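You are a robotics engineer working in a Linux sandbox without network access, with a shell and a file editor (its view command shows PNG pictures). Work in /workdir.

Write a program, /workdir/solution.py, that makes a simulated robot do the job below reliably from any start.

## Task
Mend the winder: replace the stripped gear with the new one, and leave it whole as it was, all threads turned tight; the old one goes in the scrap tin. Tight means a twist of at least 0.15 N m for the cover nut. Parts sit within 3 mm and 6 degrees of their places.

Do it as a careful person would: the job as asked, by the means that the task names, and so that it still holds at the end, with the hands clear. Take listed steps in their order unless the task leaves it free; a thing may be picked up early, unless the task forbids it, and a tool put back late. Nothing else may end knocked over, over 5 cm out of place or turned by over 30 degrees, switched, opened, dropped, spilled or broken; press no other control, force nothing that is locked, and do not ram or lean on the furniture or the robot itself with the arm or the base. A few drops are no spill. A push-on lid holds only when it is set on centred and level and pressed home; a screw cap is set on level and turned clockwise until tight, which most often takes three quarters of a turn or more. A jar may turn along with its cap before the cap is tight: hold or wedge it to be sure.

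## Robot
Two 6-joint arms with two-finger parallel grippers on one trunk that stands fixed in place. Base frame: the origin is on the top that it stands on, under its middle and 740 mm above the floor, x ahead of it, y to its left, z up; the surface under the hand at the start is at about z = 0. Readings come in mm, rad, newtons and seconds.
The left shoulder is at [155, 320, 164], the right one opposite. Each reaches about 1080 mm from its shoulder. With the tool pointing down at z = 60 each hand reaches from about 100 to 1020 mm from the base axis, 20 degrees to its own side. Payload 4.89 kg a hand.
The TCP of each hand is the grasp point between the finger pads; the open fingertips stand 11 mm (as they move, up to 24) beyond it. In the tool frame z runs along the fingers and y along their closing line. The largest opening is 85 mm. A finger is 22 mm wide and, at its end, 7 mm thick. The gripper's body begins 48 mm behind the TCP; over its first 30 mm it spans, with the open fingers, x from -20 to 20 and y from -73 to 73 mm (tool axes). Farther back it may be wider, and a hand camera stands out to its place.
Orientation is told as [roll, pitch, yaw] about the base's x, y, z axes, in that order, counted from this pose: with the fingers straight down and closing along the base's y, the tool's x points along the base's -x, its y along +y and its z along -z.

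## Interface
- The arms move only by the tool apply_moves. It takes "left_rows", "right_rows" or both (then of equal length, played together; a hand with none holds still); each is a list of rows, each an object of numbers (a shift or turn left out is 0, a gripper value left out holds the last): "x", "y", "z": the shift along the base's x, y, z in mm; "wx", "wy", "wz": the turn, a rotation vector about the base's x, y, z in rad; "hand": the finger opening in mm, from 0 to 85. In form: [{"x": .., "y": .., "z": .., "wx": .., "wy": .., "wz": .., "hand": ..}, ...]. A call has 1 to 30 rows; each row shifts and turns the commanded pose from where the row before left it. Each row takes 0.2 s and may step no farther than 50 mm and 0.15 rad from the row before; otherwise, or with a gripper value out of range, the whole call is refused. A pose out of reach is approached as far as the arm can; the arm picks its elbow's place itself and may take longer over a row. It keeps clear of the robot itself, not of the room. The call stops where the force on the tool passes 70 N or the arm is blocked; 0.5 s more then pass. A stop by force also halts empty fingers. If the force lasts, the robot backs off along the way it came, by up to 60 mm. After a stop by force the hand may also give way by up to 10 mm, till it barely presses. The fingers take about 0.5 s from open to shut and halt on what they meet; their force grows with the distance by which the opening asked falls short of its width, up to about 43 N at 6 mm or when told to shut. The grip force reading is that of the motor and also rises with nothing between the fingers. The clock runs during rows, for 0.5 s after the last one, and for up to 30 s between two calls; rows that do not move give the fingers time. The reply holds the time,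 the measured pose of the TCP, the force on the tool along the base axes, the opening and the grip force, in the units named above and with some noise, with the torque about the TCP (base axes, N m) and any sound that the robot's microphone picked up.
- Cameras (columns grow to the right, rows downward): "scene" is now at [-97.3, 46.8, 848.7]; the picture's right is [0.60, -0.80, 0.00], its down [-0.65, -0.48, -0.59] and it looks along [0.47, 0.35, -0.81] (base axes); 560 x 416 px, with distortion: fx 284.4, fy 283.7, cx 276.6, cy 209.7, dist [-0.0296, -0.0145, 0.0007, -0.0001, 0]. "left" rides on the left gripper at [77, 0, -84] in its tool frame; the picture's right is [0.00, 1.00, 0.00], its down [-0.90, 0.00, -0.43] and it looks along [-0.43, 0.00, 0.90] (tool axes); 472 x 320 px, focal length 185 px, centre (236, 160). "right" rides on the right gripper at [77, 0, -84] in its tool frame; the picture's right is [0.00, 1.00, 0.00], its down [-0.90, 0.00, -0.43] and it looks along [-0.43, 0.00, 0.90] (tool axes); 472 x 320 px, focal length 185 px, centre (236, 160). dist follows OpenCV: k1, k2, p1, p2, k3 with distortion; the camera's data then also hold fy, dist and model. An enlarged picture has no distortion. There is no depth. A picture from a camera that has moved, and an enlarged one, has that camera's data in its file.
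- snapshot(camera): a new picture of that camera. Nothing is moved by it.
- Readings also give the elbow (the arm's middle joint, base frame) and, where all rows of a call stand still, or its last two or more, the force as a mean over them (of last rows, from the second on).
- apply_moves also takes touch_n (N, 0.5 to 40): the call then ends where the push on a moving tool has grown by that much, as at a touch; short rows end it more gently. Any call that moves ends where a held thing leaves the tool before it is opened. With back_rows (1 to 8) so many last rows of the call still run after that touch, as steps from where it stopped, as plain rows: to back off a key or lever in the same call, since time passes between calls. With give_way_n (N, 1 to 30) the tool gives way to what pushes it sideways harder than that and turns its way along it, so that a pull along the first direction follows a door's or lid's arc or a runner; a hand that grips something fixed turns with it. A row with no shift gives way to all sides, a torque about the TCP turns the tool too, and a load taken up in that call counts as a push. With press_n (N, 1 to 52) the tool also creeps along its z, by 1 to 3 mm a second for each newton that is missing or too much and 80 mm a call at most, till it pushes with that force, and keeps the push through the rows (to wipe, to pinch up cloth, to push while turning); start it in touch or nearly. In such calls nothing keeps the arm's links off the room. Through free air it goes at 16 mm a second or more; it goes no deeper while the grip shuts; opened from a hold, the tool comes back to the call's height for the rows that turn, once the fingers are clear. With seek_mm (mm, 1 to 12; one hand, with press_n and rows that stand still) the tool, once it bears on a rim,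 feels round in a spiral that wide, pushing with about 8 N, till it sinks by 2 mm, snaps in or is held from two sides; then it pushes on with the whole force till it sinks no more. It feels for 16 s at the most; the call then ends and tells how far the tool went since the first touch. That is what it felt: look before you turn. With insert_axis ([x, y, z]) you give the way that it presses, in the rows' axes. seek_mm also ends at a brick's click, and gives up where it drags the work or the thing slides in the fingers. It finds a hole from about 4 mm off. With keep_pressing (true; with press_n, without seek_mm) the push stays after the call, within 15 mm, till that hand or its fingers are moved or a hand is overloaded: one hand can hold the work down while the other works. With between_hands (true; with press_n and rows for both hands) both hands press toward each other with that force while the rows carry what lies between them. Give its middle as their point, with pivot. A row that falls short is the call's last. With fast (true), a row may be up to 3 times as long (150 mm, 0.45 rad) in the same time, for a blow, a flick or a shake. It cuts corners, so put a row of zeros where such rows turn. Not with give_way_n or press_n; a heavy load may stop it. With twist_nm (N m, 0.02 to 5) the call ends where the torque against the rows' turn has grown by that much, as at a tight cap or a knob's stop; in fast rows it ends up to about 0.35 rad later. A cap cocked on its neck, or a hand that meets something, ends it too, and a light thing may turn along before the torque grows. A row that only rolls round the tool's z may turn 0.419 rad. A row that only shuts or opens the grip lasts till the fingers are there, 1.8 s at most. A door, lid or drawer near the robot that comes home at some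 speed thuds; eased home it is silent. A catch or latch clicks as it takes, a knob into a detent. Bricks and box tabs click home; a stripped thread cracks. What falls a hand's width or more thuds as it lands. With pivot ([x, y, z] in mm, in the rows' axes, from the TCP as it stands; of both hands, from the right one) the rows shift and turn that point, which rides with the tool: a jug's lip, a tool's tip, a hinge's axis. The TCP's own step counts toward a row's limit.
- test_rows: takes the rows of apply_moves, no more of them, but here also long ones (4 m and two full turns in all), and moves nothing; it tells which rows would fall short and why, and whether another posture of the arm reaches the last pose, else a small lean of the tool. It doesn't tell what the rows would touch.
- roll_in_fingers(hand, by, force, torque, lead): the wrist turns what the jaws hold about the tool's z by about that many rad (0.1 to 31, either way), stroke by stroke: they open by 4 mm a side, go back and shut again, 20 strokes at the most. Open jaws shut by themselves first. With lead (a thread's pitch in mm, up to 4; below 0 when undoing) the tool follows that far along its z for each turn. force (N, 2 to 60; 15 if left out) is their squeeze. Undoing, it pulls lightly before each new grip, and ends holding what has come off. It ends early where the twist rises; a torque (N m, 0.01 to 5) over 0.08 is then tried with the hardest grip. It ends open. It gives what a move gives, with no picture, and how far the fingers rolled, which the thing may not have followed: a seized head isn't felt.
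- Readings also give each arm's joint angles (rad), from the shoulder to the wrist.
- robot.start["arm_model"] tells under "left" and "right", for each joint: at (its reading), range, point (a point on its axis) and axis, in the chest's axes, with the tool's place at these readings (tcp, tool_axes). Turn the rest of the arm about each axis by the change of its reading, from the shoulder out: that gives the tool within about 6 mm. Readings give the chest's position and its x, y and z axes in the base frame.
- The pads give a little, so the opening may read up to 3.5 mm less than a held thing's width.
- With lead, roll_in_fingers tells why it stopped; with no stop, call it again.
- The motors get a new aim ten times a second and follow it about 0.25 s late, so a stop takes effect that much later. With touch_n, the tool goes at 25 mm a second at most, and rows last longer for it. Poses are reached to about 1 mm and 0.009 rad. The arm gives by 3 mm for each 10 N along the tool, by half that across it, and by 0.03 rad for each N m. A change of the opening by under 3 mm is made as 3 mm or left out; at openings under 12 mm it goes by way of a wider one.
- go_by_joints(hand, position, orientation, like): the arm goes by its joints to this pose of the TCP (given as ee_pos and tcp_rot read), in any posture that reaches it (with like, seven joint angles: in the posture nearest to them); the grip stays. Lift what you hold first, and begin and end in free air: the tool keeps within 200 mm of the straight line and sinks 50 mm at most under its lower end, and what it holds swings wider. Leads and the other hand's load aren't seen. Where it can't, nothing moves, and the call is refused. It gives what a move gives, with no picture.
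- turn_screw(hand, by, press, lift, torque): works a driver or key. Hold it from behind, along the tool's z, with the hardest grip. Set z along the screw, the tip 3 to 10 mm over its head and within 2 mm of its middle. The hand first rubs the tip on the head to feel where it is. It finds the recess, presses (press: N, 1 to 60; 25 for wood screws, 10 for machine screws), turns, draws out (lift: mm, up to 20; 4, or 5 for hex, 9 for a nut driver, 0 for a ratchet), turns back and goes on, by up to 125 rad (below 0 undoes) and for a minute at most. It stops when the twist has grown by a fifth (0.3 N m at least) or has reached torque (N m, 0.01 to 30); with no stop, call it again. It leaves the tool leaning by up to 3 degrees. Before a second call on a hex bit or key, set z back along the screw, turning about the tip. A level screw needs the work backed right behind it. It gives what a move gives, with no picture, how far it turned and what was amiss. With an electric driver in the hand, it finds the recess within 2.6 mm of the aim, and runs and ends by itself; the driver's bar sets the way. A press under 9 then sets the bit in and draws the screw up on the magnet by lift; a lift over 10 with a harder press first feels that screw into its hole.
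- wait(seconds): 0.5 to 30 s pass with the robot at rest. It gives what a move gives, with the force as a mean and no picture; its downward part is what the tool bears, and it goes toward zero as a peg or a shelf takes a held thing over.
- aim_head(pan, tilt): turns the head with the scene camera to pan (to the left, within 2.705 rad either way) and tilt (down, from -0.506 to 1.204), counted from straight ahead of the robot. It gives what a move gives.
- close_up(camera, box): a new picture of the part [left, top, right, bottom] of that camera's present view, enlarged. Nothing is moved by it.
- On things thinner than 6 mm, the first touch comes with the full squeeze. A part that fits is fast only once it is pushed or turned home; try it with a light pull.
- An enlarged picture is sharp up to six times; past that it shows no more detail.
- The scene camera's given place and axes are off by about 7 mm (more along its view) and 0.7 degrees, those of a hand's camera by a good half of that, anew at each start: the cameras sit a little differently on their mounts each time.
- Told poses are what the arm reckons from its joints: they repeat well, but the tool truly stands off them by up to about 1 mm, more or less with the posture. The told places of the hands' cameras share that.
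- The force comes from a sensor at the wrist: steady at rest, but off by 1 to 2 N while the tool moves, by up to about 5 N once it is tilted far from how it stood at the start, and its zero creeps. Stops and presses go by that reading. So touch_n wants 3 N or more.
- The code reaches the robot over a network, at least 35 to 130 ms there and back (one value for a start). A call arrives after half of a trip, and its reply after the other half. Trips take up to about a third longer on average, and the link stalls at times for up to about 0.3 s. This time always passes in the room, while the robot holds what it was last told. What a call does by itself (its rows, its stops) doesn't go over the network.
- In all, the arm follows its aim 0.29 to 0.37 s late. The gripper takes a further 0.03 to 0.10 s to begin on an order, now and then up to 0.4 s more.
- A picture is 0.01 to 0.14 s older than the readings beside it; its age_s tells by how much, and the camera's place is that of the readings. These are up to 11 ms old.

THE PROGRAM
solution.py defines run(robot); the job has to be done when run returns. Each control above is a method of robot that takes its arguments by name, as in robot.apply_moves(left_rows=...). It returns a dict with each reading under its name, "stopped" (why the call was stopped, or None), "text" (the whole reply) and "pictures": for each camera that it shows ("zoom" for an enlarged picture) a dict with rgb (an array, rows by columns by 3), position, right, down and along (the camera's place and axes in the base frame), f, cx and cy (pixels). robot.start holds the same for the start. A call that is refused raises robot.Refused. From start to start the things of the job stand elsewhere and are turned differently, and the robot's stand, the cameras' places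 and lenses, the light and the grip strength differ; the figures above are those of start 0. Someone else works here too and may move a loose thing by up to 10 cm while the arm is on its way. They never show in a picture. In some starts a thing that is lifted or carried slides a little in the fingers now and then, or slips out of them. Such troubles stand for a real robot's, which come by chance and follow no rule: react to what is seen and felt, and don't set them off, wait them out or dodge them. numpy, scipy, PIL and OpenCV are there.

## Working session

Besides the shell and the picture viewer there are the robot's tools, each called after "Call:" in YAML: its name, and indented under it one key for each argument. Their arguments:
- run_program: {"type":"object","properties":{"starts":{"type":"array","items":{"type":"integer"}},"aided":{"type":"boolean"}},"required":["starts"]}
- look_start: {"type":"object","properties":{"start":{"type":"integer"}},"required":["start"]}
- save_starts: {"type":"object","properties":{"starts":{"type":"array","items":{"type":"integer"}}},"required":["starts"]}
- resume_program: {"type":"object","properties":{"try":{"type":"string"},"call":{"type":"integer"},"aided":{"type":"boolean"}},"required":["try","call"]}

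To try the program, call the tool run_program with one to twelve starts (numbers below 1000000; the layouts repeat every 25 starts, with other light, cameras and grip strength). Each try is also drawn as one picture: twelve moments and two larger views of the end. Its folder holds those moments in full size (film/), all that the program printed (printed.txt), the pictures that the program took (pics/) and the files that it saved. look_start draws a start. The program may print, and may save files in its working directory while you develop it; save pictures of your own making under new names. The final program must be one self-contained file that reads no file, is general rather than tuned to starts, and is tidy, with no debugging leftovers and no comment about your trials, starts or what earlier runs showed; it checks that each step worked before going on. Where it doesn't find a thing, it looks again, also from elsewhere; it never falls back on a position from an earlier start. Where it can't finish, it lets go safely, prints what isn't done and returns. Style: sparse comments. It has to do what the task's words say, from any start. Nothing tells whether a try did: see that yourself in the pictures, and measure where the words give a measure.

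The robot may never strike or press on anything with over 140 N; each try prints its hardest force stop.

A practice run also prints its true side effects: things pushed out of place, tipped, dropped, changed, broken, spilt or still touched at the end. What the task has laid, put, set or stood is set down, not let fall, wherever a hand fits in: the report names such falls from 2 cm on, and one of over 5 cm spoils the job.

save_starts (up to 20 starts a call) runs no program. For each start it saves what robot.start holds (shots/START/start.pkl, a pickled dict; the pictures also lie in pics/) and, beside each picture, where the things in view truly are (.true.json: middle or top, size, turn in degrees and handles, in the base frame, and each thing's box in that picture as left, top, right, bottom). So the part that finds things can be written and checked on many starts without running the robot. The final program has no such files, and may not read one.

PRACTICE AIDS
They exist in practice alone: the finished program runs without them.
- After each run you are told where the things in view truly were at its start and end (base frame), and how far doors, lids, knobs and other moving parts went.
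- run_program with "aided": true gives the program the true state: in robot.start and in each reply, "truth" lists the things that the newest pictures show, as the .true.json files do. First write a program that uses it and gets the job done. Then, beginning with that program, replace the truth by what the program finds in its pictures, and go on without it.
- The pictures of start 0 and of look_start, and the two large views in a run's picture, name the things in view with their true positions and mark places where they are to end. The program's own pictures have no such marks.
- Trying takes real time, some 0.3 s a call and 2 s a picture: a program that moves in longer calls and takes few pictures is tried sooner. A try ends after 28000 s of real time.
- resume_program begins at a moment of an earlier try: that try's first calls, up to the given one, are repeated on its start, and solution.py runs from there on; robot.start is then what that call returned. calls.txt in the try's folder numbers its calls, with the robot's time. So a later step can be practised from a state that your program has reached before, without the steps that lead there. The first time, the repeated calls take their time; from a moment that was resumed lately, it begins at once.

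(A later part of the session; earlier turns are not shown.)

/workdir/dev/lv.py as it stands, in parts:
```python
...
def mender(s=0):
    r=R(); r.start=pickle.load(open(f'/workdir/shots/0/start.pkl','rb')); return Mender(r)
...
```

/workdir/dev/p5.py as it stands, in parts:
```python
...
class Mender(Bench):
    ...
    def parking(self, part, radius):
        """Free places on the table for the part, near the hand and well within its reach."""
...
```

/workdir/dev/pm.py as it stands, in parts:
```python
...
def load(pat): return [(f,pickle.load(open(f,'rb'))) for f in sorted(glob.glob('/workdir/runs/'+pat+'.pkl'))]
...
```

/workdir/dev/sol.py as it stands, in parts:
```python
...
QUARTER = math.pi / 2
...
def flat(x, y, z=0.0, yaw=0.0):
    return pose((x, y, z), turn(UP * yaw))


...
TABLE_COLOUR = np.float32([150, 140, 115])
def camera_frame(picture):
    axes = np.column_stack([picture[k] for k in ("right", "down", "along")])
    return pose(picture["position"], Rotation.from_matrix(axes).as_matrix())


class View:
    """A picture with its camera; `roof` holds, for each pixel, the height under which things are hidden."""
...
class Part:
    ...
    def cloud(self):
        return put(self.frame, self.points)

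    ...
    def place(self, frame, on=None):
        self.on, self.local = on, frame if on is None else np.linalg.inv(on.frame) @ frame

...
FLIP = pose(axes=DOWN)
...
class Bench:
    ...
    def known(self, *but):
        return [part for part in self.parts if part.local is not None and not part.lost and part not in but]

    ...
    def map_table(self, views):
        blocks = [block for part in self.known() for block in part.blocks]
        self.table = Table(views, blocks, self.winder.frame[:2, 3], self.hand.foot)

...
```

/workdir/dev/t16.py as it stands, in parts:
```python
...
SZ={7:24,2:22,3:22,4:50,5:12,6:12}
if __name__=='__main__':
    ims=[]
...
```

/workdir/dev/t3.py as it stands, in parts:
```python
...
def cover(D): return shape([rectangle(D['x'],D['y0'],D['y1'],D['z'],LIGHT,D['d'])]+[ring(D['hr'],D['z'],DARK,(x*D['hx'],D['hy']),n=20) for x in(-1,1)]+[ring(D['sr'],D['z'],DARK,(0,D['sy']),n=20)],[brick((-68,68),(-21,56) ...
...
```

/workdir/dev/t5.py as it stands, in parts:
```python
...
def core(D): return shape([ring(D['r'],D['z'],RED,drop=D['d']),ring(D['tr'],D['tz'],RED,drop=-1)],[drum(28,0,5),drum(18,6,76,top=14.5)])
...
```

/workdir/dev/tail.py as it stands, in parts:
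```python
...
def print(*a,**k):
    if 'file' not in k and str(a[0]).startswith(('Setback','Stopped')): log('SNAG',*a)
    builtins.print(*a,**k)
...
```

View /tmp/m.png

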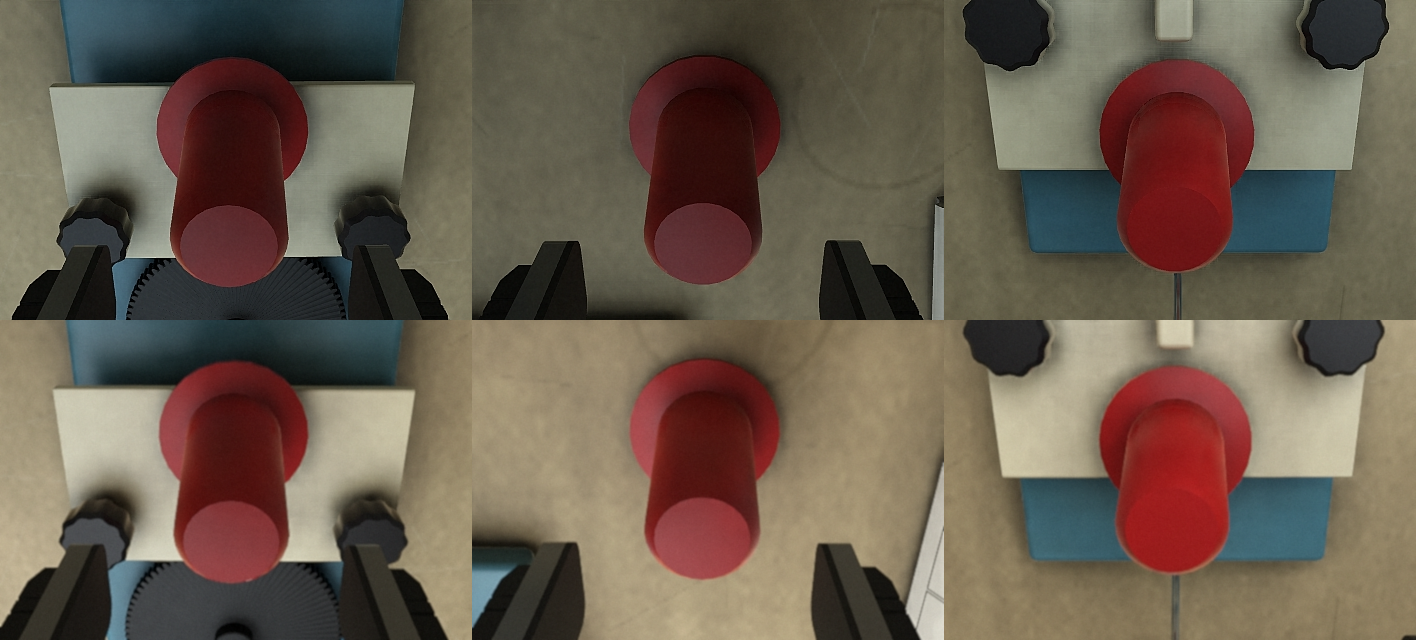

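View /tmp/n.png

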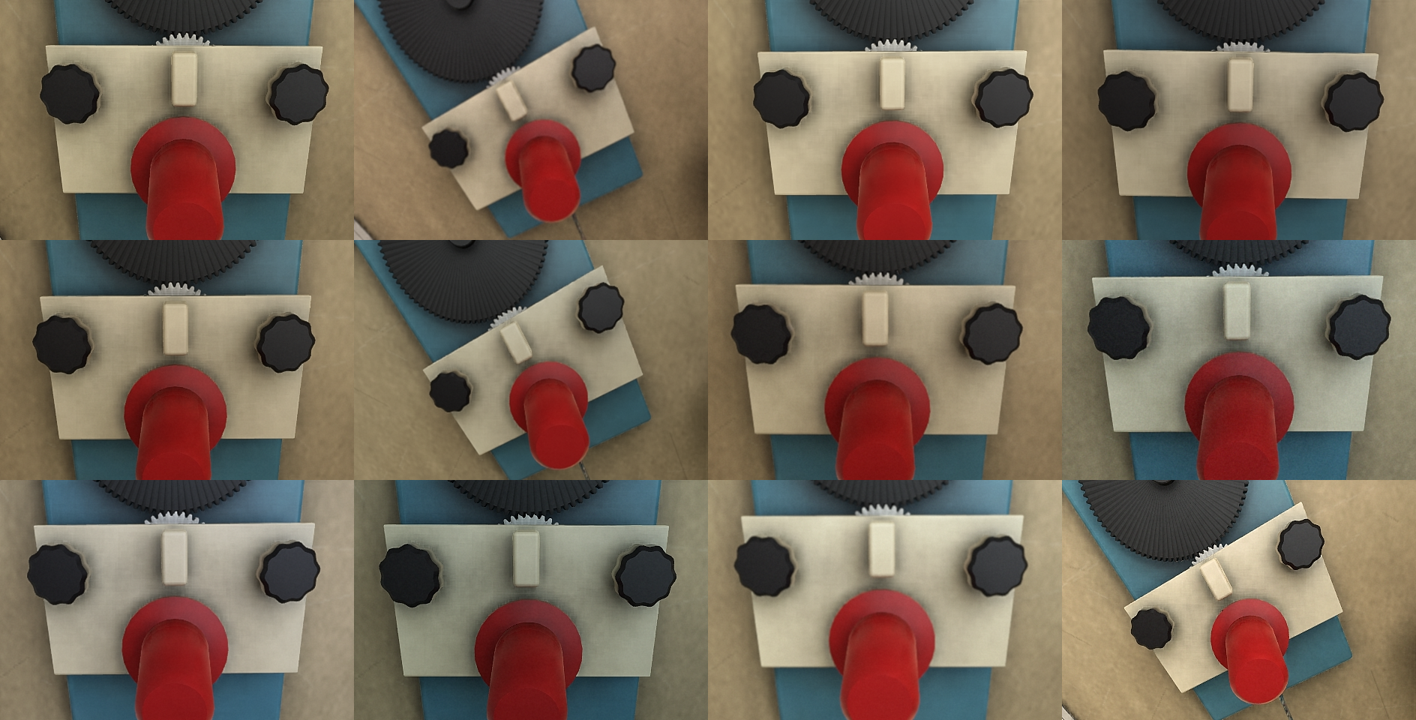

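Call:
run_program:
  starts: [40001,41003,42005,43007,44011,45012,46014,47015,48017,49018,50020,51023]

```text
start 40001: the program ran to its end; ended at 556 s after 353 calls; force stops 0; side effects: none; picture: runs/033_start40001/film.png
truly, at the start (base frame, mm): crank wheel middle [310.0, 120.0, 46.0], turned -90.0 degrees; spindle pinion middle [310.0, 240.0, 43.0], turned -90.0 degrees; gear middle [452.0, 129.0, 11.0], turned -147.0 degrees; gear cover middle [310.0, 217.0, 55.0], turned -90.0 degrees; cover nut middle [256.0, 200.0, 58.0], turned -90.0 degrees; cover nut middle [364.0, 200.0, 58.0], turned -90.0 degrees; winding core middle [310.0, 240.0, 91.0], turned -90.0 degrees; stripped gear middle [310.0, 200.0, 31.0], turned -90.0 degrees; scrap tin top [316.0, 507.0, 4.0], turned -118.0 degrees; scrap tin middle [316.0, 507.0, 12.0], turned -118.0 degrees; leaflet middle [639.0, 132.0, 133.0], turned -88.0 degrees; practice yarn middle [690.0, 550.0, 44.0], turned -76.0 degrees
truly, at the end (base frame, mm): crank wheel middle [309.0, 120.0, 46.0], turned -90.0 degrees; gear middle [308.0, 201.0, 31.0], turned -177.0 degrees; gear cover middle [308.0, 218.0, 54.0], turned -90.0 degrees; cover nut middle [254.0, 200.0, 58.0], turned 20.0 degrees; cover nut middle [362.0, 201.0, 58.0], turned 56.0 degrees; winding core middle [308.0, 241.0, 91.0], turned -90.0 degrees; stripped gear middle [314.0, 506.0, 15.0], turned 0.0 degrees; scrap tin top [316.0, 507.0, 4.0], turned -118.0 degrees; ball winder middle [308.0, 186.0, 55.0], turned -90.0 degrees; scrap tin middle [316.0, 507.0, 12.0], turned -118.0 degrees; spares box middle [690.0, -370.0, 60.0], turned -93.0 degrees; leaflet middle [639.0, 132.0, 133.0], turned -88.0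 degrees
A cover nut is tightened to 0.37 N m.
A cover nut is tightened to 0.40 N m.
The winder is mended.

start 41003: the program ran to its end; ended at 281 s after 167 calls; force stops 0; side effects: none; picture: runs/033_start41003/film.png
truly, at the start (base frame, mm): crank wheel middle [310.0, 120.0, 46.0], turned -90.0 degrees; spindle pinion middle [310.0, 240.0, 43.0], turned -90.0 degrees; gear middle [172.0, 91.0, 11.0], turned 41.0 degrees; gear cover middle [310.0, 217.0, 55.0], turned -90.0 degrees; cover nut middle [256.0, 200.0, 58.0], turned -90.0 degrees; cover nut middle [364.0, 200.0, 58.0], turned -90.0 degrees; winding core middle [310.0, 240.0, 91.0], turned -90.0 degrees; stripped gear middle [310.0, 200.0, 31.0], turned -90.0 degrees; scrap tin top [411.0, 450.0, 4.0], turned -61.0 degrees; scrap tin middle [411.0, 450.0, 12.0], turned -61.0 degrees; ball winder middle [310.0, 185.0, 55.0], turned -90.0 degrees; practice yarn middle [690.0, 550.0, 44.0], turned -76.0 degrees; leaflet middle [626.0, 176.0, 133.0], turned -89.0 degrees; spares box middle [690.0, 740.0, 60.0], turned -86.0 degrees
truly, at the end (base frame, mm): crank wheel middle [310.0, 120.0, 46.0], turned -90.0 degrees; spindle pinion middle [310.0, 240.0, 43.0], turned -90.0 degrees; gear middle [172.0, 91.0, 11.0], turned 41.0 degrees; gear cover middle [311.0, 218.0, 54.0], turned -90.0 degrees; cover nut middle [451.0, 119.0, 10.0], turned 74.0 degrees; cover nut middle [452.0, 200.0, 10.0], turned 81.0 degrees; winding core middle [309.0, -79.0, 39.0], turned -90.0 degrees; stripped gear middle [310.0, 200.0, 31.0], turned -90.0 degrees; ball winder middle [310.0, 185.0, 55.0], turned -90.0 degrees; leaflet middle [626.0, 176.0, 133.0], turned -89.0 degrees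; scrap tin middle [411.0, 450.0, 12.0], turned -61.0 degrees; spares box middle [690.0, -370.0, 60.0], turned -93.0 degrees
Setback: no clear way was found.
Setback: no clear way was found.
Setback: no clear way was found.
Setback: no clear way was found.
Setback: no clear way was found.
Setback: no clear way was found.
Setback: no clear way was found.
Setback: no clear way was found.
Stopped, because no clear way was found. Not done: take the cover off; put the old gear in the tin; fit the new gear; put the cover on; tighten the first nut; tighten the second nut; push the core on; check the winder.

start 42005: the program ran to its end; ended at 564 s after 357 calls; force stops 0; side effects: none; picture: runs/033_start42005/film.png
truly, at the start (base frame, mm): crank wheel middle [310.0, 70.0, 46.0], turned -90.0 degrees; gear middle [181.0, -79.0, 11.0], turned 135.0 degrees; gear cover middle [310.0, 167.0, 55.0], turned -90.0 degrees; cover nut middle [256.0, 150.0, 58.0], turned -90.0 degrees; cover nut middle [364.0, 150.0, 58.0], turned -90.0 degrees; winding core middle [310.0, 190.0, 91.0], turned -90.0 degrees; stripped gear middle [310.0, 150.0, 31.0], turned -90.0 degrees; scrap tin top [365.0, 361.0, 4.0], turned -83.0 degrees; ball winder middle [310.0, 135.0, 55.0], turned -90.0 degrees; leaflet middle [634.0, 183.0, 133.0], turned -88.0 degrees; practice yarn middle [690.0, 500.0, 44.0], turned -76.0 degrees; spares box middle [690.0, 690.0, 60.0], turned -86.0 degrees; scrap tin middle [365.0, 361.0, 12.0], turned -83.0 degrees
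truly, at the end (base frame, mm): crank wheel middle [309.0, 70.0, 46.0], turned -90.0 degrees; gear middle [308.0, 150.0, 31.0], turned 121.0 degrees; gear cover middle [308.0, 168.0, 54.0], turned -89.0 degrees; cover nut middle [254.0, 149.0, 58.0], turned 45.0 degrees; cover nut middle [362.0, 150.0, 58.0], turned 80.0 degrees; winding core middle [308.0, 190.0, 91.0], turned -90.0 degrees; stripped gear middle [363.0, 359.0, 15.0], turned -45.0 degrees; scrap tin top [365.0, 361.0, 4.0], turned -83.0 degrees; ball winder middle [308.0, 135.0, 55.0], turned -90.0 degrees; scrap tin middle [365.0, 361.0, 12.0], turned -83.0 degrees; leaflet middle [634.0, 183.0, 133.0], turned -88.0 degrees; spares box middle [690.0, -420.0, 60.0], turned -93.0 degrees
A cover nut is tightened to 0.39 N m.
A cover nut is tightened to 0.36 N m.
The winder is mended.

start 43007: the program ran to its end; ended at 609 s after 442 calls; force stops 0; side effects: none; picture: runs/033_start43007/film.png
truly, at the start (base frame, mm): crank wheel middle [260.0, 170.0, 46.0], turned -90.0 degrees; gear middle [402.0, 89.0, 11.0], turned -173.0 degrees; gear cover middle [260.0, 268.0, 55.0], turned -90.0 degrees; cover nut middle [206.0, 250.0, 58.0], turned -90.0 degrees; cover nut middle [314.0, 250.0, 58.0], turned -90.0 degrees; winding core middle [260.0, 290.0, 91.0], turned -90.0 degrees; stripped gear middle [260.0, 250.0, 31.0], turned -90.0 degrees; leaflet middle [590.0, 236.0, 133.0], turned -85.0 degrees; practice yarn middle [640.0, 600.0, 44.0], turned -76.0 degrees; spares box middle [640.0, 790.0, 60.0], turned -86.0 degrees; scrap tin middle [304.0, 471.0, 12.0], turned -108.0 degrees; spares box middle [640.0, -320.0, 60.0], turned -93.0 degrees
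truly, at the end (base frame, mm): crank wheel middle [259.0, 169.0, 46.0], turned -90.0 degrees; gear middle [258.0, 250.0, 31.0], turned 142.0 degrees; gear cover middle [259.0, 267.0, 54.0], turned -90.0 degrees; cover nut middle [204.0, 249.0, 58.0], turned -2.0 degrees; cover nut middle [312.0, 250.0, 58.0], turned 24.0 degrees; winding core middle [258.0, 289.0, 91.0], turned -89.0 degrees; stripped gear middle [303.0, 470.0, 15.0], turned -45.0 degrees; scrap tin top [304.0, 471.0, 4.0], turned -108.0 degrees; ball winder middle [258.0, 235.0, 55.0], turned -90.0 degrees; scrap tin middle [304.0, 471.0, 12.0], turned -108.0 degrees; spares box middle [640.0, -320.0, 60.0], turned -93.0 degrees; leaflet middle [590.0, 236.0, 133.0], turned -85.0 degrees
A cover nut is tightened to 0.37 N m.
A cover nut is tightened to 0.53 N m.
The winder is mended.

start 44011: the program ran to its end; ended at 550 s after 350 calls; force stops 0; side effects: none; picture: runs/033_start44011/film.png
truly, at the start (base frame, mm): crank wheel middle [310.0, 170.0, 46.0], turned -90.0 degrees; spindle pinion middle [310.0, 290.0, 43.0], turned -90.0 degrees; gear middle [319.0, 34.0, 11.0], turned 54.0 degrees; gear cover middle [310.0, 267.0, 55.0], turned -90.0 degrees; cover nut middle [256.0, 250.0, 58.0], turned -90.0 degrees; cover nut middle [364.0, 250.0, 58.0], turned -90.0 degrees; winding core middle [310.0, 290.0, 91.0], turned -90.0 degrees; stripped gear middle [310.0, 250.0, 31.0], turned -90.0 degrees; scrap tin top [389.0, 516.0, 4.0], turned -88.0 degrees; scrap tin middle [389.0, 516.0, 12.0], turned -88.0 degrees; leaflet middle [585.0, 102.0, 133.0], turned -74.0 degrees; practice yarn middle [690.0, 600.0, 44.0], turned -76.0 degrees; ball winder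 middle [310.0, 235.0, 55.0], turned -90.0 degrees
truly, at the end (base frame, mm): crank wheel middle [310.0, 170.0, 46.0], turned -90.0 degrees; gear middle [310.0, 250.0, 31.0], turned 40.0 degrees; gear cover middle [311.0, 268.0, 55.0], turned -90.0 degrees; cover nut middle [256.0, 250.0, 58.0], turned 46.0 degrees; cover nut middle [364.0, 250.0, 58.0], turned 12.0 degrees; winding core middle [310.0, 290.0, 91.0], turned -90.0 degrees; stripped gear middle [390.0, 515.0, 15.0], turned -45.0 degrees; scrap tin top [389.0, 516.0, 4.0], turned -88.0 degrees; ball winder middle [310.0, 236.0, 55.0], turned -90.0 degrees; scrap tin middle [389.0, 516.0, 12.0], turned -88.0 degrees; leaflet middle [585.0, 102.0, 133.0], turned -74.0 degrees; spares box middle [690.0, -320.0, 60.0], turned -93.0 degrees
A cover nut is tightened to 0.32 N m.
A cover nut is tightened to 0.39 N m.
The winder is mended.

start 45012: the program ran to its end; ended at 715 s after 517 calls; force stops 0; side effects: none; picture: runs/033_start45012/film.png
truly, at the start (base frame, mm): crank wheel middle [260.0, 170.0, 46.0], turned -90.0 degrees; gear middle [359.0, 36.0, 11.0], turned -49.0 degrees; gear cover middle [260.0, 267.0, 55.0], turned -90.0 degrees; cover nut middle [206.0, 250.0, 58.0], turned -90.0 degrees; cover nut middle [314.0, 250.0, 58.0], turned -90.0 degrees; winding core middle [260.0, 290.0, 91.0], turned -90.0 degrees; stripped gear middle [260.0, 250.0, 31.0], turned -90.0 degrees; scrap tin top [263.0, 483.0, 4.0], turned -98.0 degrees; practice yarn middle [640.0, 600.0, 44.0], turned -76.0 degrees; spares box middle [640.0, 790.0, 60.0], turned -86.0 degrees; scrap tin middle [263.0, 483.0, 12.0], turned -98.0 degrees; leaflet middle [564.0,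 282.0, 133.0], turned -92.0 degrees; ball winder middle [260.0, 235.0, 55.0], turned -90.0 degrees
truly, at the end (base frame, mm): crank wheel middle [260.0, 170.0, 46.0], turned -90.0 degrees; gear middle [260.0, 251.0, 31.0], turned -81.0 degrees; gear cover middle [260.0, 269.0, 54.0], turned -90.0 degrees; cover nut middle [206.0, 251.0, 58.0], turned 97.0 degrees; cover nut middle [314.0, 251.0, 58.0], turned 35.0 degrees; winding core middle [260.0, 291.0, 91.0], turned -90.0 degrees; stripped gear middle [267.0, 483.0, 15.0], turned 1.0 degrees; scrap tin top [263.0, 483.0, 4.0], turned -98.0 degrees; ball winder middle [260.0, 236.0, 55.0], turned -90.0 degrees; leaflet middle [564.0, 282.0, 133.0], turned -92.0 degrees; scrap tin middle [263.0, 483.0, 12.0], turned -98.0 degrees; spares box middle [640.0, -320.0, 60.0], turned -93.0 degrees
Setback: the nut met nothing at its place.
A cover nut is tightened to 0.35 N m.
A cover nut is tightened to 0.44 N m.
The winder is mended.

start 46014: the program ran to its end; ended at 554 s after 359 calls; force stops 0; side effects: none; picture: runs/033_start46014/film.png
truly, at the start (base frame, mm): crank wheel middle [310.0, 120.0, 46.0], turned -90.0 degrees; spindle pinion middle [310.0, 240.0, 43.0], turned -90.0 degrees; gear middle [142.0, 258.0, 11.0], turned 67.0 degrees; gear cover middle [310.0, 217.0, 55.0], turned -90.0 degrees; cover nut middle [256.0, 200.0, 58.0], turned -90.0 degrees; cover nut middle [364.0, 200.0, 58.0], turned -90.0 degrees; winding core middle [310.0, 240.0, 91.0], turned -90.0 degrees; stripped gear middle [310.0, 200.0, 31.0], turned -90.0 degrees; scrap tin top [451.0, 415.0, 4.0], turned -111.0 degrees; scrap tin middle [451.0, 415.0, 12.0], turned -111.0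 degrees; practice yarn middle [690.0, 550.0, 44.0], turned -76.0 degrees; leaflet middle [623.0, 73.0, 133.0], turned -93.0 degrees; spares box middle [690.0, 740.0, 60.0], turned -86.0 degrees; ball winder middle [310.0, 185.0, 55.0], turned -90.0 degrees
truly, at the end (base frame, mm): crank wheel middle [310.0, 120.0, 46.0], turned -90.0 degrees; gear middle [310.0, 200.0, 31.0], turned 19.0 degrees; gear cover middle [310.0, 218.0, 54.0], turned -90.0 degrees; cover nut middle [256.0, 200.0, 58.0], turned 72.0 degrees; cover nut middle [364.0, 200.0, 58.0], turned 53.0 degrees; winding core middle [309.0, 240.0, 91.0], turned -90.0 degrees; stripped gear middle [449.0, 415.0, 15.0], turned -45.0 degrees; scrap tin top [451.0, 415.0, 4.0], turned -111.0 degrees; ball winder middle [310.0, 185.0, 55.0], turned -90.0 degrees; scrap tin middle [451.0, 415.0, 12.0], turned -111.0 degrees; spares box middle [690.0, -370.0, 60.0], turned -93.0 degrees; leaflet middle [623.0, 73.0, 133.0], turned -93.0 degrees
A cover nut is tightened to 0.36 N m.
A cover nut is tightened to 0.47 N m.
The winder is mended.

start 47015: the program ran to its end; ended at 564 s after 358 calls; force stops 0; side effects: none; picture: runs/033_start47015/film.png
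truly, at the start (base frame, mm): crank wheel middle [310.0, 120.0, 46.0], turned -90.0 degrees; gear middle [429.0, 72.0, 11.0], turned -74.0 degrees; gear cover middle [310.0, 218.0, 55.0], turned -90.0 degrees; cover nut middle [256.0, 200.0, 58.0], turned -90.0 degrees; cover nut middle [364.0, 200.0, 58.0], turned -90.0 degrees; winding core middle [310.0, 240.0, 91.0], turned -90.0 degrees; stripped gear middle [310.0, 200.0, 31.0], turned -90.0 degrees; scrap tin top [293.0, 491.0, 4.0], turned -54.0 degrees; ball winder middle [310.0, 185.0, 55.0], turned -90.0 degrees; leaflet middle [581.0, 263.0, 133.0], turned -90.0 degrees; scrap tin middle [293.0, 491.0, 12.0], turned -54.0 degrees
truly, at the end (base frame, mm): crank wheel middle [310.0, 120.0, 46.0], turned -90.0 degrees; gear middle [311.0, 200.0, 31.0], turned -102.0 degrees; gear cover middle [311.0, 217.0, 54.0], turned -90.0 degrees; cover nut middle [257.0, 200.0, 58.0], turned -19.0 degrees; cover nut middle [365.0, 200.0, 58.0], turned -46.0 degrees; winding core middle [311.0, 240.0, 91.0], turned -87.0 degrees; stripped gear middle [295.0, 491.0, 15.0], turned 0.0 degrees; scrap tin top [293.0, 491.0, 4.0], turned -54.0 degrees; ball winder middle [310.0, 185.0, 55.0], turned -90.0 degrees; leaflet middle [581.0, 263.0, 133.0], turned -90.0 degrees; scrap tin middle [293.0, 491.0, 12.0], turned -54.0 degrees; spares box middle [690.0, -370.0, 60.0], turned -93.0 degrees
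A cover nut is tightened to 0.43 N m.
A cover nut is tightened to 0.34 N m.
The winder is mended.

start 48017: the program ran to its end; ended at 524 s after 344 calls; force stops 0; side effects: none; picture: runs/033_start48017/film.png
truly, at the start (base frame, mm): crank wheel middle [310.0, 120.0, 46.0], turned -90.0 degrees; spindle pinion middle [310.0, 240.0, 43.0], turned -90.0 degrees; gear middle [439.0, 154.0, 11.0], turned -75.0 degrees; gear cover middle [310.0, 217.0, 55.0], turned -90.0 degrees; cover nut middle [256.0, 200.0, 58.0], turned -90.0 degrees; cover nut middle [364.0, 200.0, 58.0], turned -90.0 degrees; winding core middle [310.0, 240.0, 91.0], turned -90.0 degrees; stripped gear middle [310.0, 200.0, 31.0], turned -90.0 degrees; scrap tin top [381.0, 460.0, 4.0], turned -60.0 degrees; scrap tin middle [381.0, 460.0, 12.0], turned -60.0 degrees; leaflet middle [615.0, 115.0, 133.0], turned -84.0 degrees; ball winder middle [310.0, 185.0, 55.0], turned -90.0 degrees; practice yarn middle [690.0, 550.0, 44.0], turned -76.0 degrees; spares box middle [690.0, 740.0, 60.0], turned -86.0 degrees
truly, at the end (base frame, mm): crank wheel middle [310.0, 120.0, 46.0], turned -90.0 degrees; gear middle [310.0, 200.0, 31.0], turned -121.0 degrees; gear cover middle [311.0, 218.0, 54.0], turned -90.0 degrees; cover nut middle [256.0, 200.0, 58.0], turned 17.0 degrees; cover nut middle [364.0, 200.0, 58.0], turned 23.0 degrees; winding core middle [310.0, 240.0, 91.0], turned -90.0 degrees; stripped gear middle [380.0, 460.0, 15.0], turned -45.0 degrees; scrap tin top [381.0, 460.0, 4.0], turned -60.0 degrees; ball winder middle [310.0, 185.0, 55.0], turned -90.0 degrees; scrap tin middle [381.0, 460.0, 12.0], turned -60.0 degrees; leaflet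 middle [615.0, 115.0, 133.0], turned -84.0 degrees; spares box middle [690.0, -370.0, 60.0], turned -93.0 degrees
A cover nut is tightened to 0.45 N m.
A cover nut is tightened to 0.35 N m.
The winder is mended.

start 49018: the program ran to its end; ended at 540 s after 350 calls; force stops 0; side effects: none; picture: runs/033_start49018/film.png
truly, at the start (base frame, mm): crank wheel middle [310.0, 120.0, 46.0], turned -90.0 degrees; spindle pinion middle [310.0, 240.0, 43.0], turned -90.0 degrees; gear middle [191.0, -56.0, 11.0], turned -155.0 degrees; gear cover middle [310.0, 217.0, 55.0], turned -90.0 degrees; cover nut middle [256.0, 200.0, 58.0], turned -90.0 degrees; cover nut middle [364.0, 200.0, 58.0], turned -90.0 degrees; winding core middle [310.0, 240.0, 91.0], turned -90.0 degrees; stripped gear middle [310.0, 200.0, 31.0], turned -90.0 degrees; scrap tin top [429.0, 433.0, 4.0], turned -65.0 degrees; scrap tin middle [429.0, 433.0, 12.0], turned -65.0 degrees; practice yarn middle [690.0, 550.0, 44.0], turned -76.0 degrees; spares box middle [690.0, 740.0, 60.0], turned -86.0 degrees; ball winder middle [310.0, 185.0, 55.0], turned -90.0 degrees; leaflet middle [666.0, 156.0, 133.0], turned -91.0 degrees
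truly, at the end (base frame, mm): crank wheel middle [309.0, 120.0, 46.0], turned -90.0 degrees; gear middle [309.0, 200.0, 31.0], turned -169.0 degrees; gear cover middle [308.0, 217.0, 54.0], turned -90.0 degrees; cover nut middle [255.0, 200.0, 58.0], turned 21.0 degrees; cover nut middle [363.0, 200.0, 58.0], turned 26.0 degrees; winding core middle [309.0, 240.0, 91.0], turned -90.0 degrees; stripped gear middle [427.0, 432.0, 15.0], turned -45.0 degrees; scrap tin top [429.0, 433.0, 4.0], turned -65.0 degrees; ball winder middle [309.0, 185.0, 55.0], turned -90.0 degrees; scrap tin middle [429.0, 433.0, 12.0], turned -65.0 degrees; spares box middle [690.0, -370.0, 60.0], turned -93.0 degrees; leaflet middle [666.0, 156.0, 133.0], turned -91.0 degrees
A cover nut is tightened to 0.38 N m.
A cover nut is tightened to 0.39 N m.
The winder is mended.

start 50020: the program ran to its end; ended at 572 s after 373 calls; force stops 0; side effects: none; picture: runs/033_start50020/film.png
truly, at the start (base frame, mm): crank wheel middle [310.0, 120.0, 46.0], turned -90.0 degrees; spindle pinion middle [310.0, 240.0, 43.0], turned -90.0 degrees; gear middle [253.0, -64.0, 11.0], turned 119.0 degrees; gear cover middle [310.0, 218.0, 55.0], turned -90.0 degrees; cover nut middle [256.0, 200.0, 58.0], turned -90.0 degrees; cover nut middle [364.0, 200.0, 58.0], turned -90.0 degrees; winding core middle [310.0, 240.0, 91.0], turned -90.0 degrees; scrap tin top [400.0, 496.0, 4.0], turned -75.0 degrees; leaflet middle [630.0, 224.0, 133.0], turned -98.0 degrees; scrap tin middle [400.0, 496.0, 12.0], turned -75.0 degrees; ball winder middle [310.0, 185.0, 55.0], turned -90.0 degrees; practice yarn middle [690.0, 550.0, 44.0], turned -76.0 degrees; spares box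 middle [690.0, 740.0, 60.0], turned -86.0 degrees
truly, at the end (base frame, mm): crank wheel middle [311.0, 121.0, 46.0], turned -90.0 degrees; gear middle [310.0, 201.0, 31.0], turned 104.0 degrees; gear cover middle [311.0, 219.0, 54.0], turned -90.0 degrees; cover nut middle [256.0, 201.0, 58.0], turned 39.0 degrees; cover nut middle [364.0, 201.0, 58.0], turned 52.0 degrees; winding core middle [310.0, 241.0, 91.0], turned -89.0 degrees; stripped gear middle [402.0, 496.0, 15.0], turned -45.0 degrees; scrap tin top [400.0, 496.0, 4.0], turned -75.0 degrees; ball winder middle [310.0, 186.0, 55.0], turned -90.0 degrees; leaflet middle [630.0, 224.0, 133.0], turned -98.0 degrees; spares box middle [690.0, -370.0, 60.0], turned -93.0 degrees; scrap tin middle [400.0, 496.0, 12.0], turned -75.0 degrees
A cover nut is tightened to 0.40 N m.
A cover nut is tightened to 0.47 N m.
The winder is mended.

start 51023: the program ran to its end; ended at 575 s after 360 calls; force stops 0; side effects: none; picture: runs/033_start51023/film.png
truly, at the start (base frame, mm): crank wheel middle [310.0, 170.0, 46.0], turned -90.0 degrees; spindle pinion middle [310.0, 290.0, 43.0], turned -90.0 degrees; gear middle [176.0, 161.0, 11.0], turned -150.0 degrees; gear cover middle [310.0, 267.0, 55.0], turned -90.0 degrees; cover nut middle [256.0, 250.0, 58.0], turned -90.0 degrees; cover nut middle [364.0, 250.0, 58.0], turned -90.0 degrees; winding core middle [310.0, 290.0, 91.0], turned -90.0 degrees; stripped gear middle [310.0, 250.0, 31.0], turned -90.0 degrees; scrap tin top [388.0, 562.0, 4.0], turned -79.0 degrees; scrap tin middle [388.0, 562.0, 12.0], turned -79.0 degrees; practice yarn middle [690.0, 600.0, 44.0], turned -76.0 degrees; leaflet middle [628.0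, 195.0, 133.0], turned -96.0 degrees; ball winder middle [310.0, 235.0, 55.0], turned -90.0 degrees
truly, at the end (base frame, mm): crank wheel middle [310.0, 171.0, 46.0], turned -90.0 degrees; gear middle [310.0, 251.0, 31.0], turned -164.0 degrees; gear cover middle [311.0, 269.0, 55.0], turned -90.0 degrees; cover nut middle [256.0, 251.0, 58.0], turned 34.0 degrees; cover nut middle [364.0, 251.0, 58.0], turned 37.0 degrees; winding core middle [310.0, 291.0, 91.0], turned -90.0 degrees; stripped gear middle [390.0, 562.0, 15.0], turned -45.0 degrees; scrap tin top [388.0, 562.0, 4.0], turned -79.0 degrees; ball winder middle [310.0, 236.0, 55.0], turned -90.0 degrees; leaflet middle [628.0, 195.0, 133.0], turned -96.0 degrees; spares box middle [690.0, -320.0, 60.0], turned -93.0 degrees; scrap tin middle [388.0, 562.0, 12.0], turned -79.0 degrees
A cover nut is tightened to 0.30 N m.
A cover nut is tightened to 0.37 N m.
The winder is mended.
```

```bash
cd /workdir/runs; python3 - <<'E'
import glob,json
from PIL import Image
L=[l.split() for l in open('033_start41003/calls.txt')]
t=0;o=[]
for n,c,_,k in L:
    o.append((int(n),round(float(c)-t,1),k[0])); t=float(c)
print(' '.join('%d:%s%s'%(n,d,'' if k=='a' else k) for n,d,k in o if n>118))
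fs=sorted(glob.glob('033_start41003/pics/*.png')); print([f.split('/')[-1][:-4] for f in fs])
im=Image.new('RGB',(472*3,320*3))
for i,f in enumerate([fs[4],fs[5],fs[7],fs[9]]+fs[-5:]): im.paste(Image.open(f).resize((472,320)),(472*(i%3),320*(i//3))); print(f,json.load(open(f[:-3]+'json'))['position'])
im.save('/tmp/m.png')
E
```

```text
119:3.6 120:1.5 121:1.9 122:1.1 123:1.4 124:0.0c 125:0.3t 126:3.0 127:0.1s 128:0.1c 129:1.2 130:0.9 131:0.1s 132:0.1c 133:1.0 134:2.2 135:1.5 136:2.6 137:0.0c 138:1.3 139:4.8 140:0.1c 141:1.1 142:4.8 143:0.1c 144:1.2 145:4.4 146:0.1c 147:1.2 148:1.0 149:0.1c 150:1.2 151:1.0 152:0.0c 153:1.3 154:1.0 155:0.0c 156:1.4 157:0.9 158:0.1c 159:1.2 160:0.9 161:0.1c 162:6.8 163:6.8 164:1.9 165:1.1 166:1.4 167:1.6
['000_left', '000_right', '000_scene', '004_left', '005_left', '008_left', '009_zoom', '013_left', '014_zoom', '017_left', '018_zoom', '022_zoom', '023_zoom', '025_zoom', '026_zoom', '048_zoom', '057_zoom', '061_left', '062_zoom', '064_left', '065_zoom', '097_zoom', '105_zoom', '108_left', '109_zoom', '112_left', '113_zoom', '142_zoom', '150_zoom', '153_left', '154_zoom', '158_left', '159_zoom', '164_zoom', '168_zoom', '171_zoom', '174_zoom', '178_zoom', '181_zoom', '184_zoom', '187_zoom', '190_zoom']
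033_start41003/pics/005_left.png [223.3, 201.0, 424.4]
033_start41003/pics/008_left.png [309.3, 168.9, 275.1]
033_start41003/pics/013_left.png [277.8, 201.6, 275.0]
033_start41003/pics/017_left.png [309.2, 233.3, 274.9]
033_start41003/pics/178_zoom.png [309.9, 115.6, 426.1]
033_start41003/pics/181_zoom.png [310.1, 115.5, 427.7]
033_start41003/pics/184_zoom.png [310.0, 115.4, 428.9]
033_start41003/pics/187_zoom.png [310.2, 115.3, 429.4]
033_start41003/pics/190_zoom.png [310.1, 115.5, 430.4]
```

View /tmp/m.png

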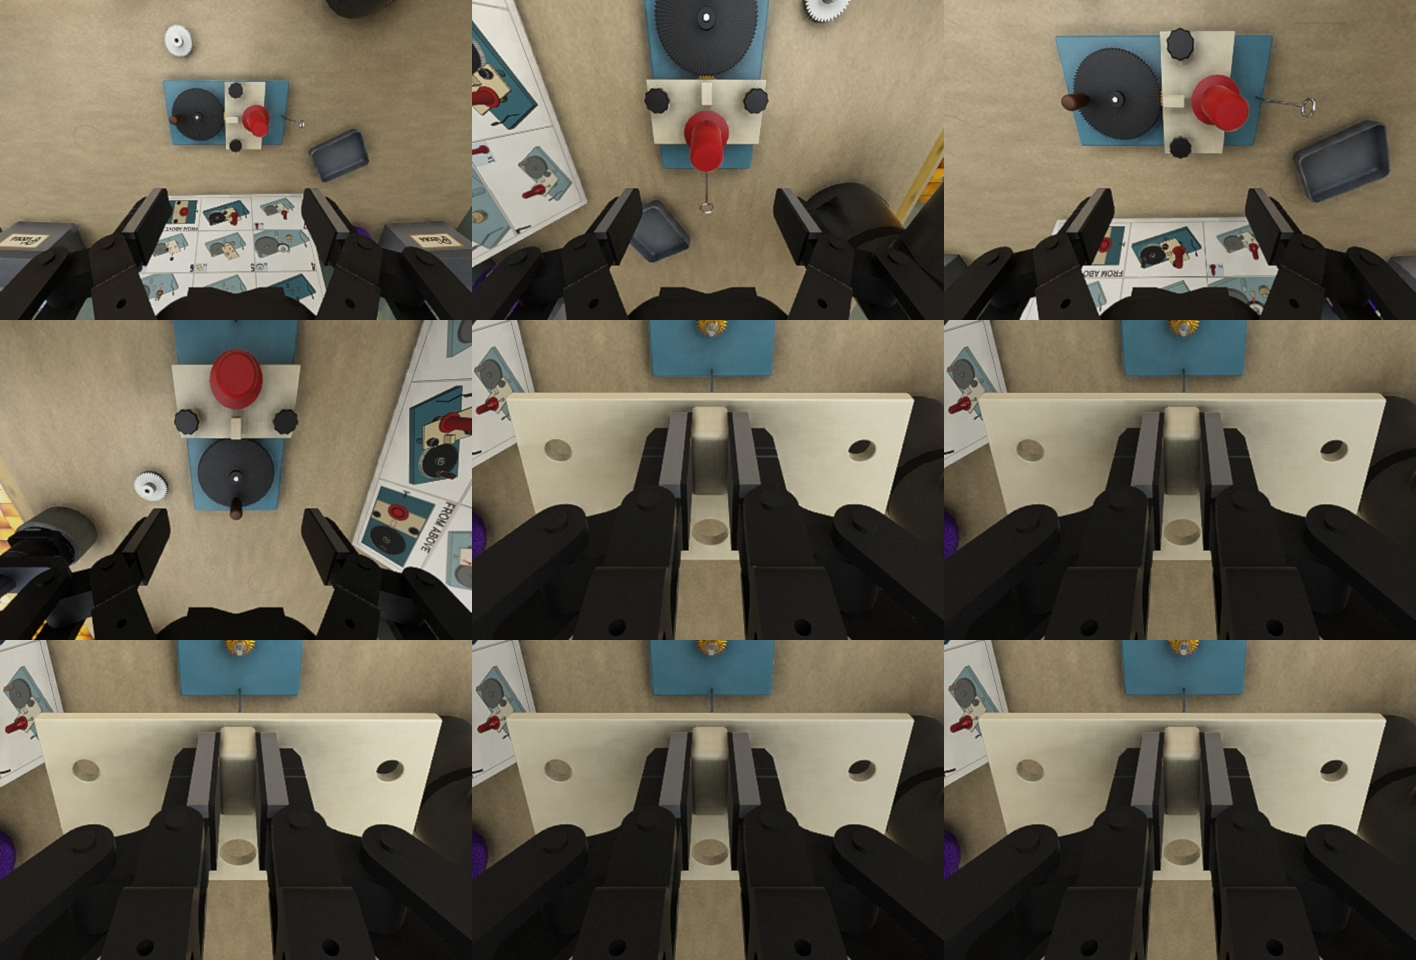

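```bash
cd /workdir/dev; cat > t24.py <<'E'
from lv import *
import json
from PIL import Image
def pic(f):
    d=json.load(open(f[:-3]+'json')); d['rgb']=np.array(Image.open(f).convert('RGB')); return d
def rebuild(run,winder,new,tin,parked):
    m=mender(); fs=sorted(glob.glob(f'/workdir/runs/{run}/pics/*_left.png'))[1:6]
    raw=pic(fs[0])['rgb']; m.gain=TABLE_COLOUR/np.maximum(np.median(raw[10:170,90:380].reshape(-1,3),axis=0),10)
    vs=[]
    for f in fs[1:]:
        p=pic(f); vs.append(View(p,m.mount,camera_frame(p)@np.linalg.inv(m.eye)@FLIP,85,m.gain))
    m.winder.place(flat(*winder)); m.new.place(flat(*new)); m.tin.place(flat(*tin))
    for p in(m.old,m.cover,*m.nuts,m.core): p.on,p.local=m.winder,p.seat
    m.map_table(vs)
    for p,xy in zip((*m.nuts,m.core),parked): p.place(flat(*xy))
    m.hand.aim=flat(*winder[:2],100,QUARTER); m.views=vs
    return m
def chart(m,spots=()):
    T=m.table; im=np.dstack([np.minimum(T.room*2,255)]*3).astype(np.uint8); im[T.height>0]=(0,0,160); im[T.room>98]=(0,200,0)
    im=cv2.resize(im,None,fx=3,fy=3,interpolation=cv2.INTER_NEAREST)
    P=lambda xy:tuple(int(v) for v in ((xy-T.corner)/5*3)[::-1])
    for p in m.known():
        for q in p.cloud[::7]: cv2.circle(im,P(q[:2]),1,(255,120,0),-1)
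    for r in(290,640): cv2.circle(im,P(m.hand.foot),int(r/5*3),(0,255,255),1)
    for c,s in spots: cv2.circle(im,P(s),2,(255,0,255),-1)
    return im
if __name__=='__main__':
    m=rebuild('033_start41003',(310,200),(172,91),(411,450,0,np.radians(29)),[(452,200),(451,119),(309,-79)])
    s=m.parking(m.cover,m.cover.radius); print(len(s),m.cover.radius,m.cover.span,m.hand.foot); a=chart(m,s)
    m=rebuild('024_start103',(310,200),(172,91),(411,450,0,np.radians(29)),[(452,200),(451,119),(312,-80)])
    s=m.parking(m.cover,m.cover.radius); print(len(s),s); cv2.imwrite('/tmp/m.png',np.hstack([a,chart(m,s)]))
    out=[]
    for f in sorted(glob.glob('/workdir/runs/0[12]*/state4.pkl')):
        try:
            st=pickle.load(open(f,'rb')); m.table.__dict__=dict(st['table'])
            for p,(on,l,lost) in zip(m.parts,st['parts']): p.on=None if on is None else m.parts[on]; p.local=l; p.lost=lost
            if f.split('/')[-2]>'018' and m.core.on is None: out.append((f.split('/')[-2].replace('start',''),len(m.parking(m.cover,m.cover.radius))))
        except Exception as e: pass
    print(out)
E
python3 t24.py
```

```text
1 88.09086218218096 78.98417563031218 [ 60.  419.9]
3 [(np.float64(4.004996878900157), array([290., 600.])), (np.float64(4.328579223371008), array([310., 600.])), (np.float64(4.980201974471925), array([330., 600.]))]
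[('019_27', 11), ('019_29', 20), ('019_31', 18), ('019_33', 15), ('019_38', 11), ('019_40', 17), ('019_42', 16), ('019_44', 17), ('019_45', 7), ('019_46', 14), ('019_47', 19), ('020_25', 17), ('020_26', 18), ('020_27', 11), ('020_28', 2), ('020_29', 20), ('020_31', 20), ('020_33', 15), ('020_34', 4), ('020_36', 15), ('020_38', 17), ('020_45', 7), ('020_48', 20), ('021_82', 13), ('021_83', 17), ('021_84', 4), ('021_85', 21), ('021_86', 15), ('021_87', 17), ('021_88', 7), ('021_89', 19), ('021_90', 17), ('021_91', 16), ('021_92', 17), ('021_93', 15), ('022_71', 14), ('022_72', 20), ('022_73', 14), ('022_74', 18), ('022_75', 17), ('022_76', 18), ('022_77', 14), ('022_78', 9), ('022_79', 20), ('022_80', 13), ('022_81', 19), ('022_97', 19), ('026_10016', 16), ('026_2008', 17), ('026_3009', 3), ('026_9015', 17)]
```

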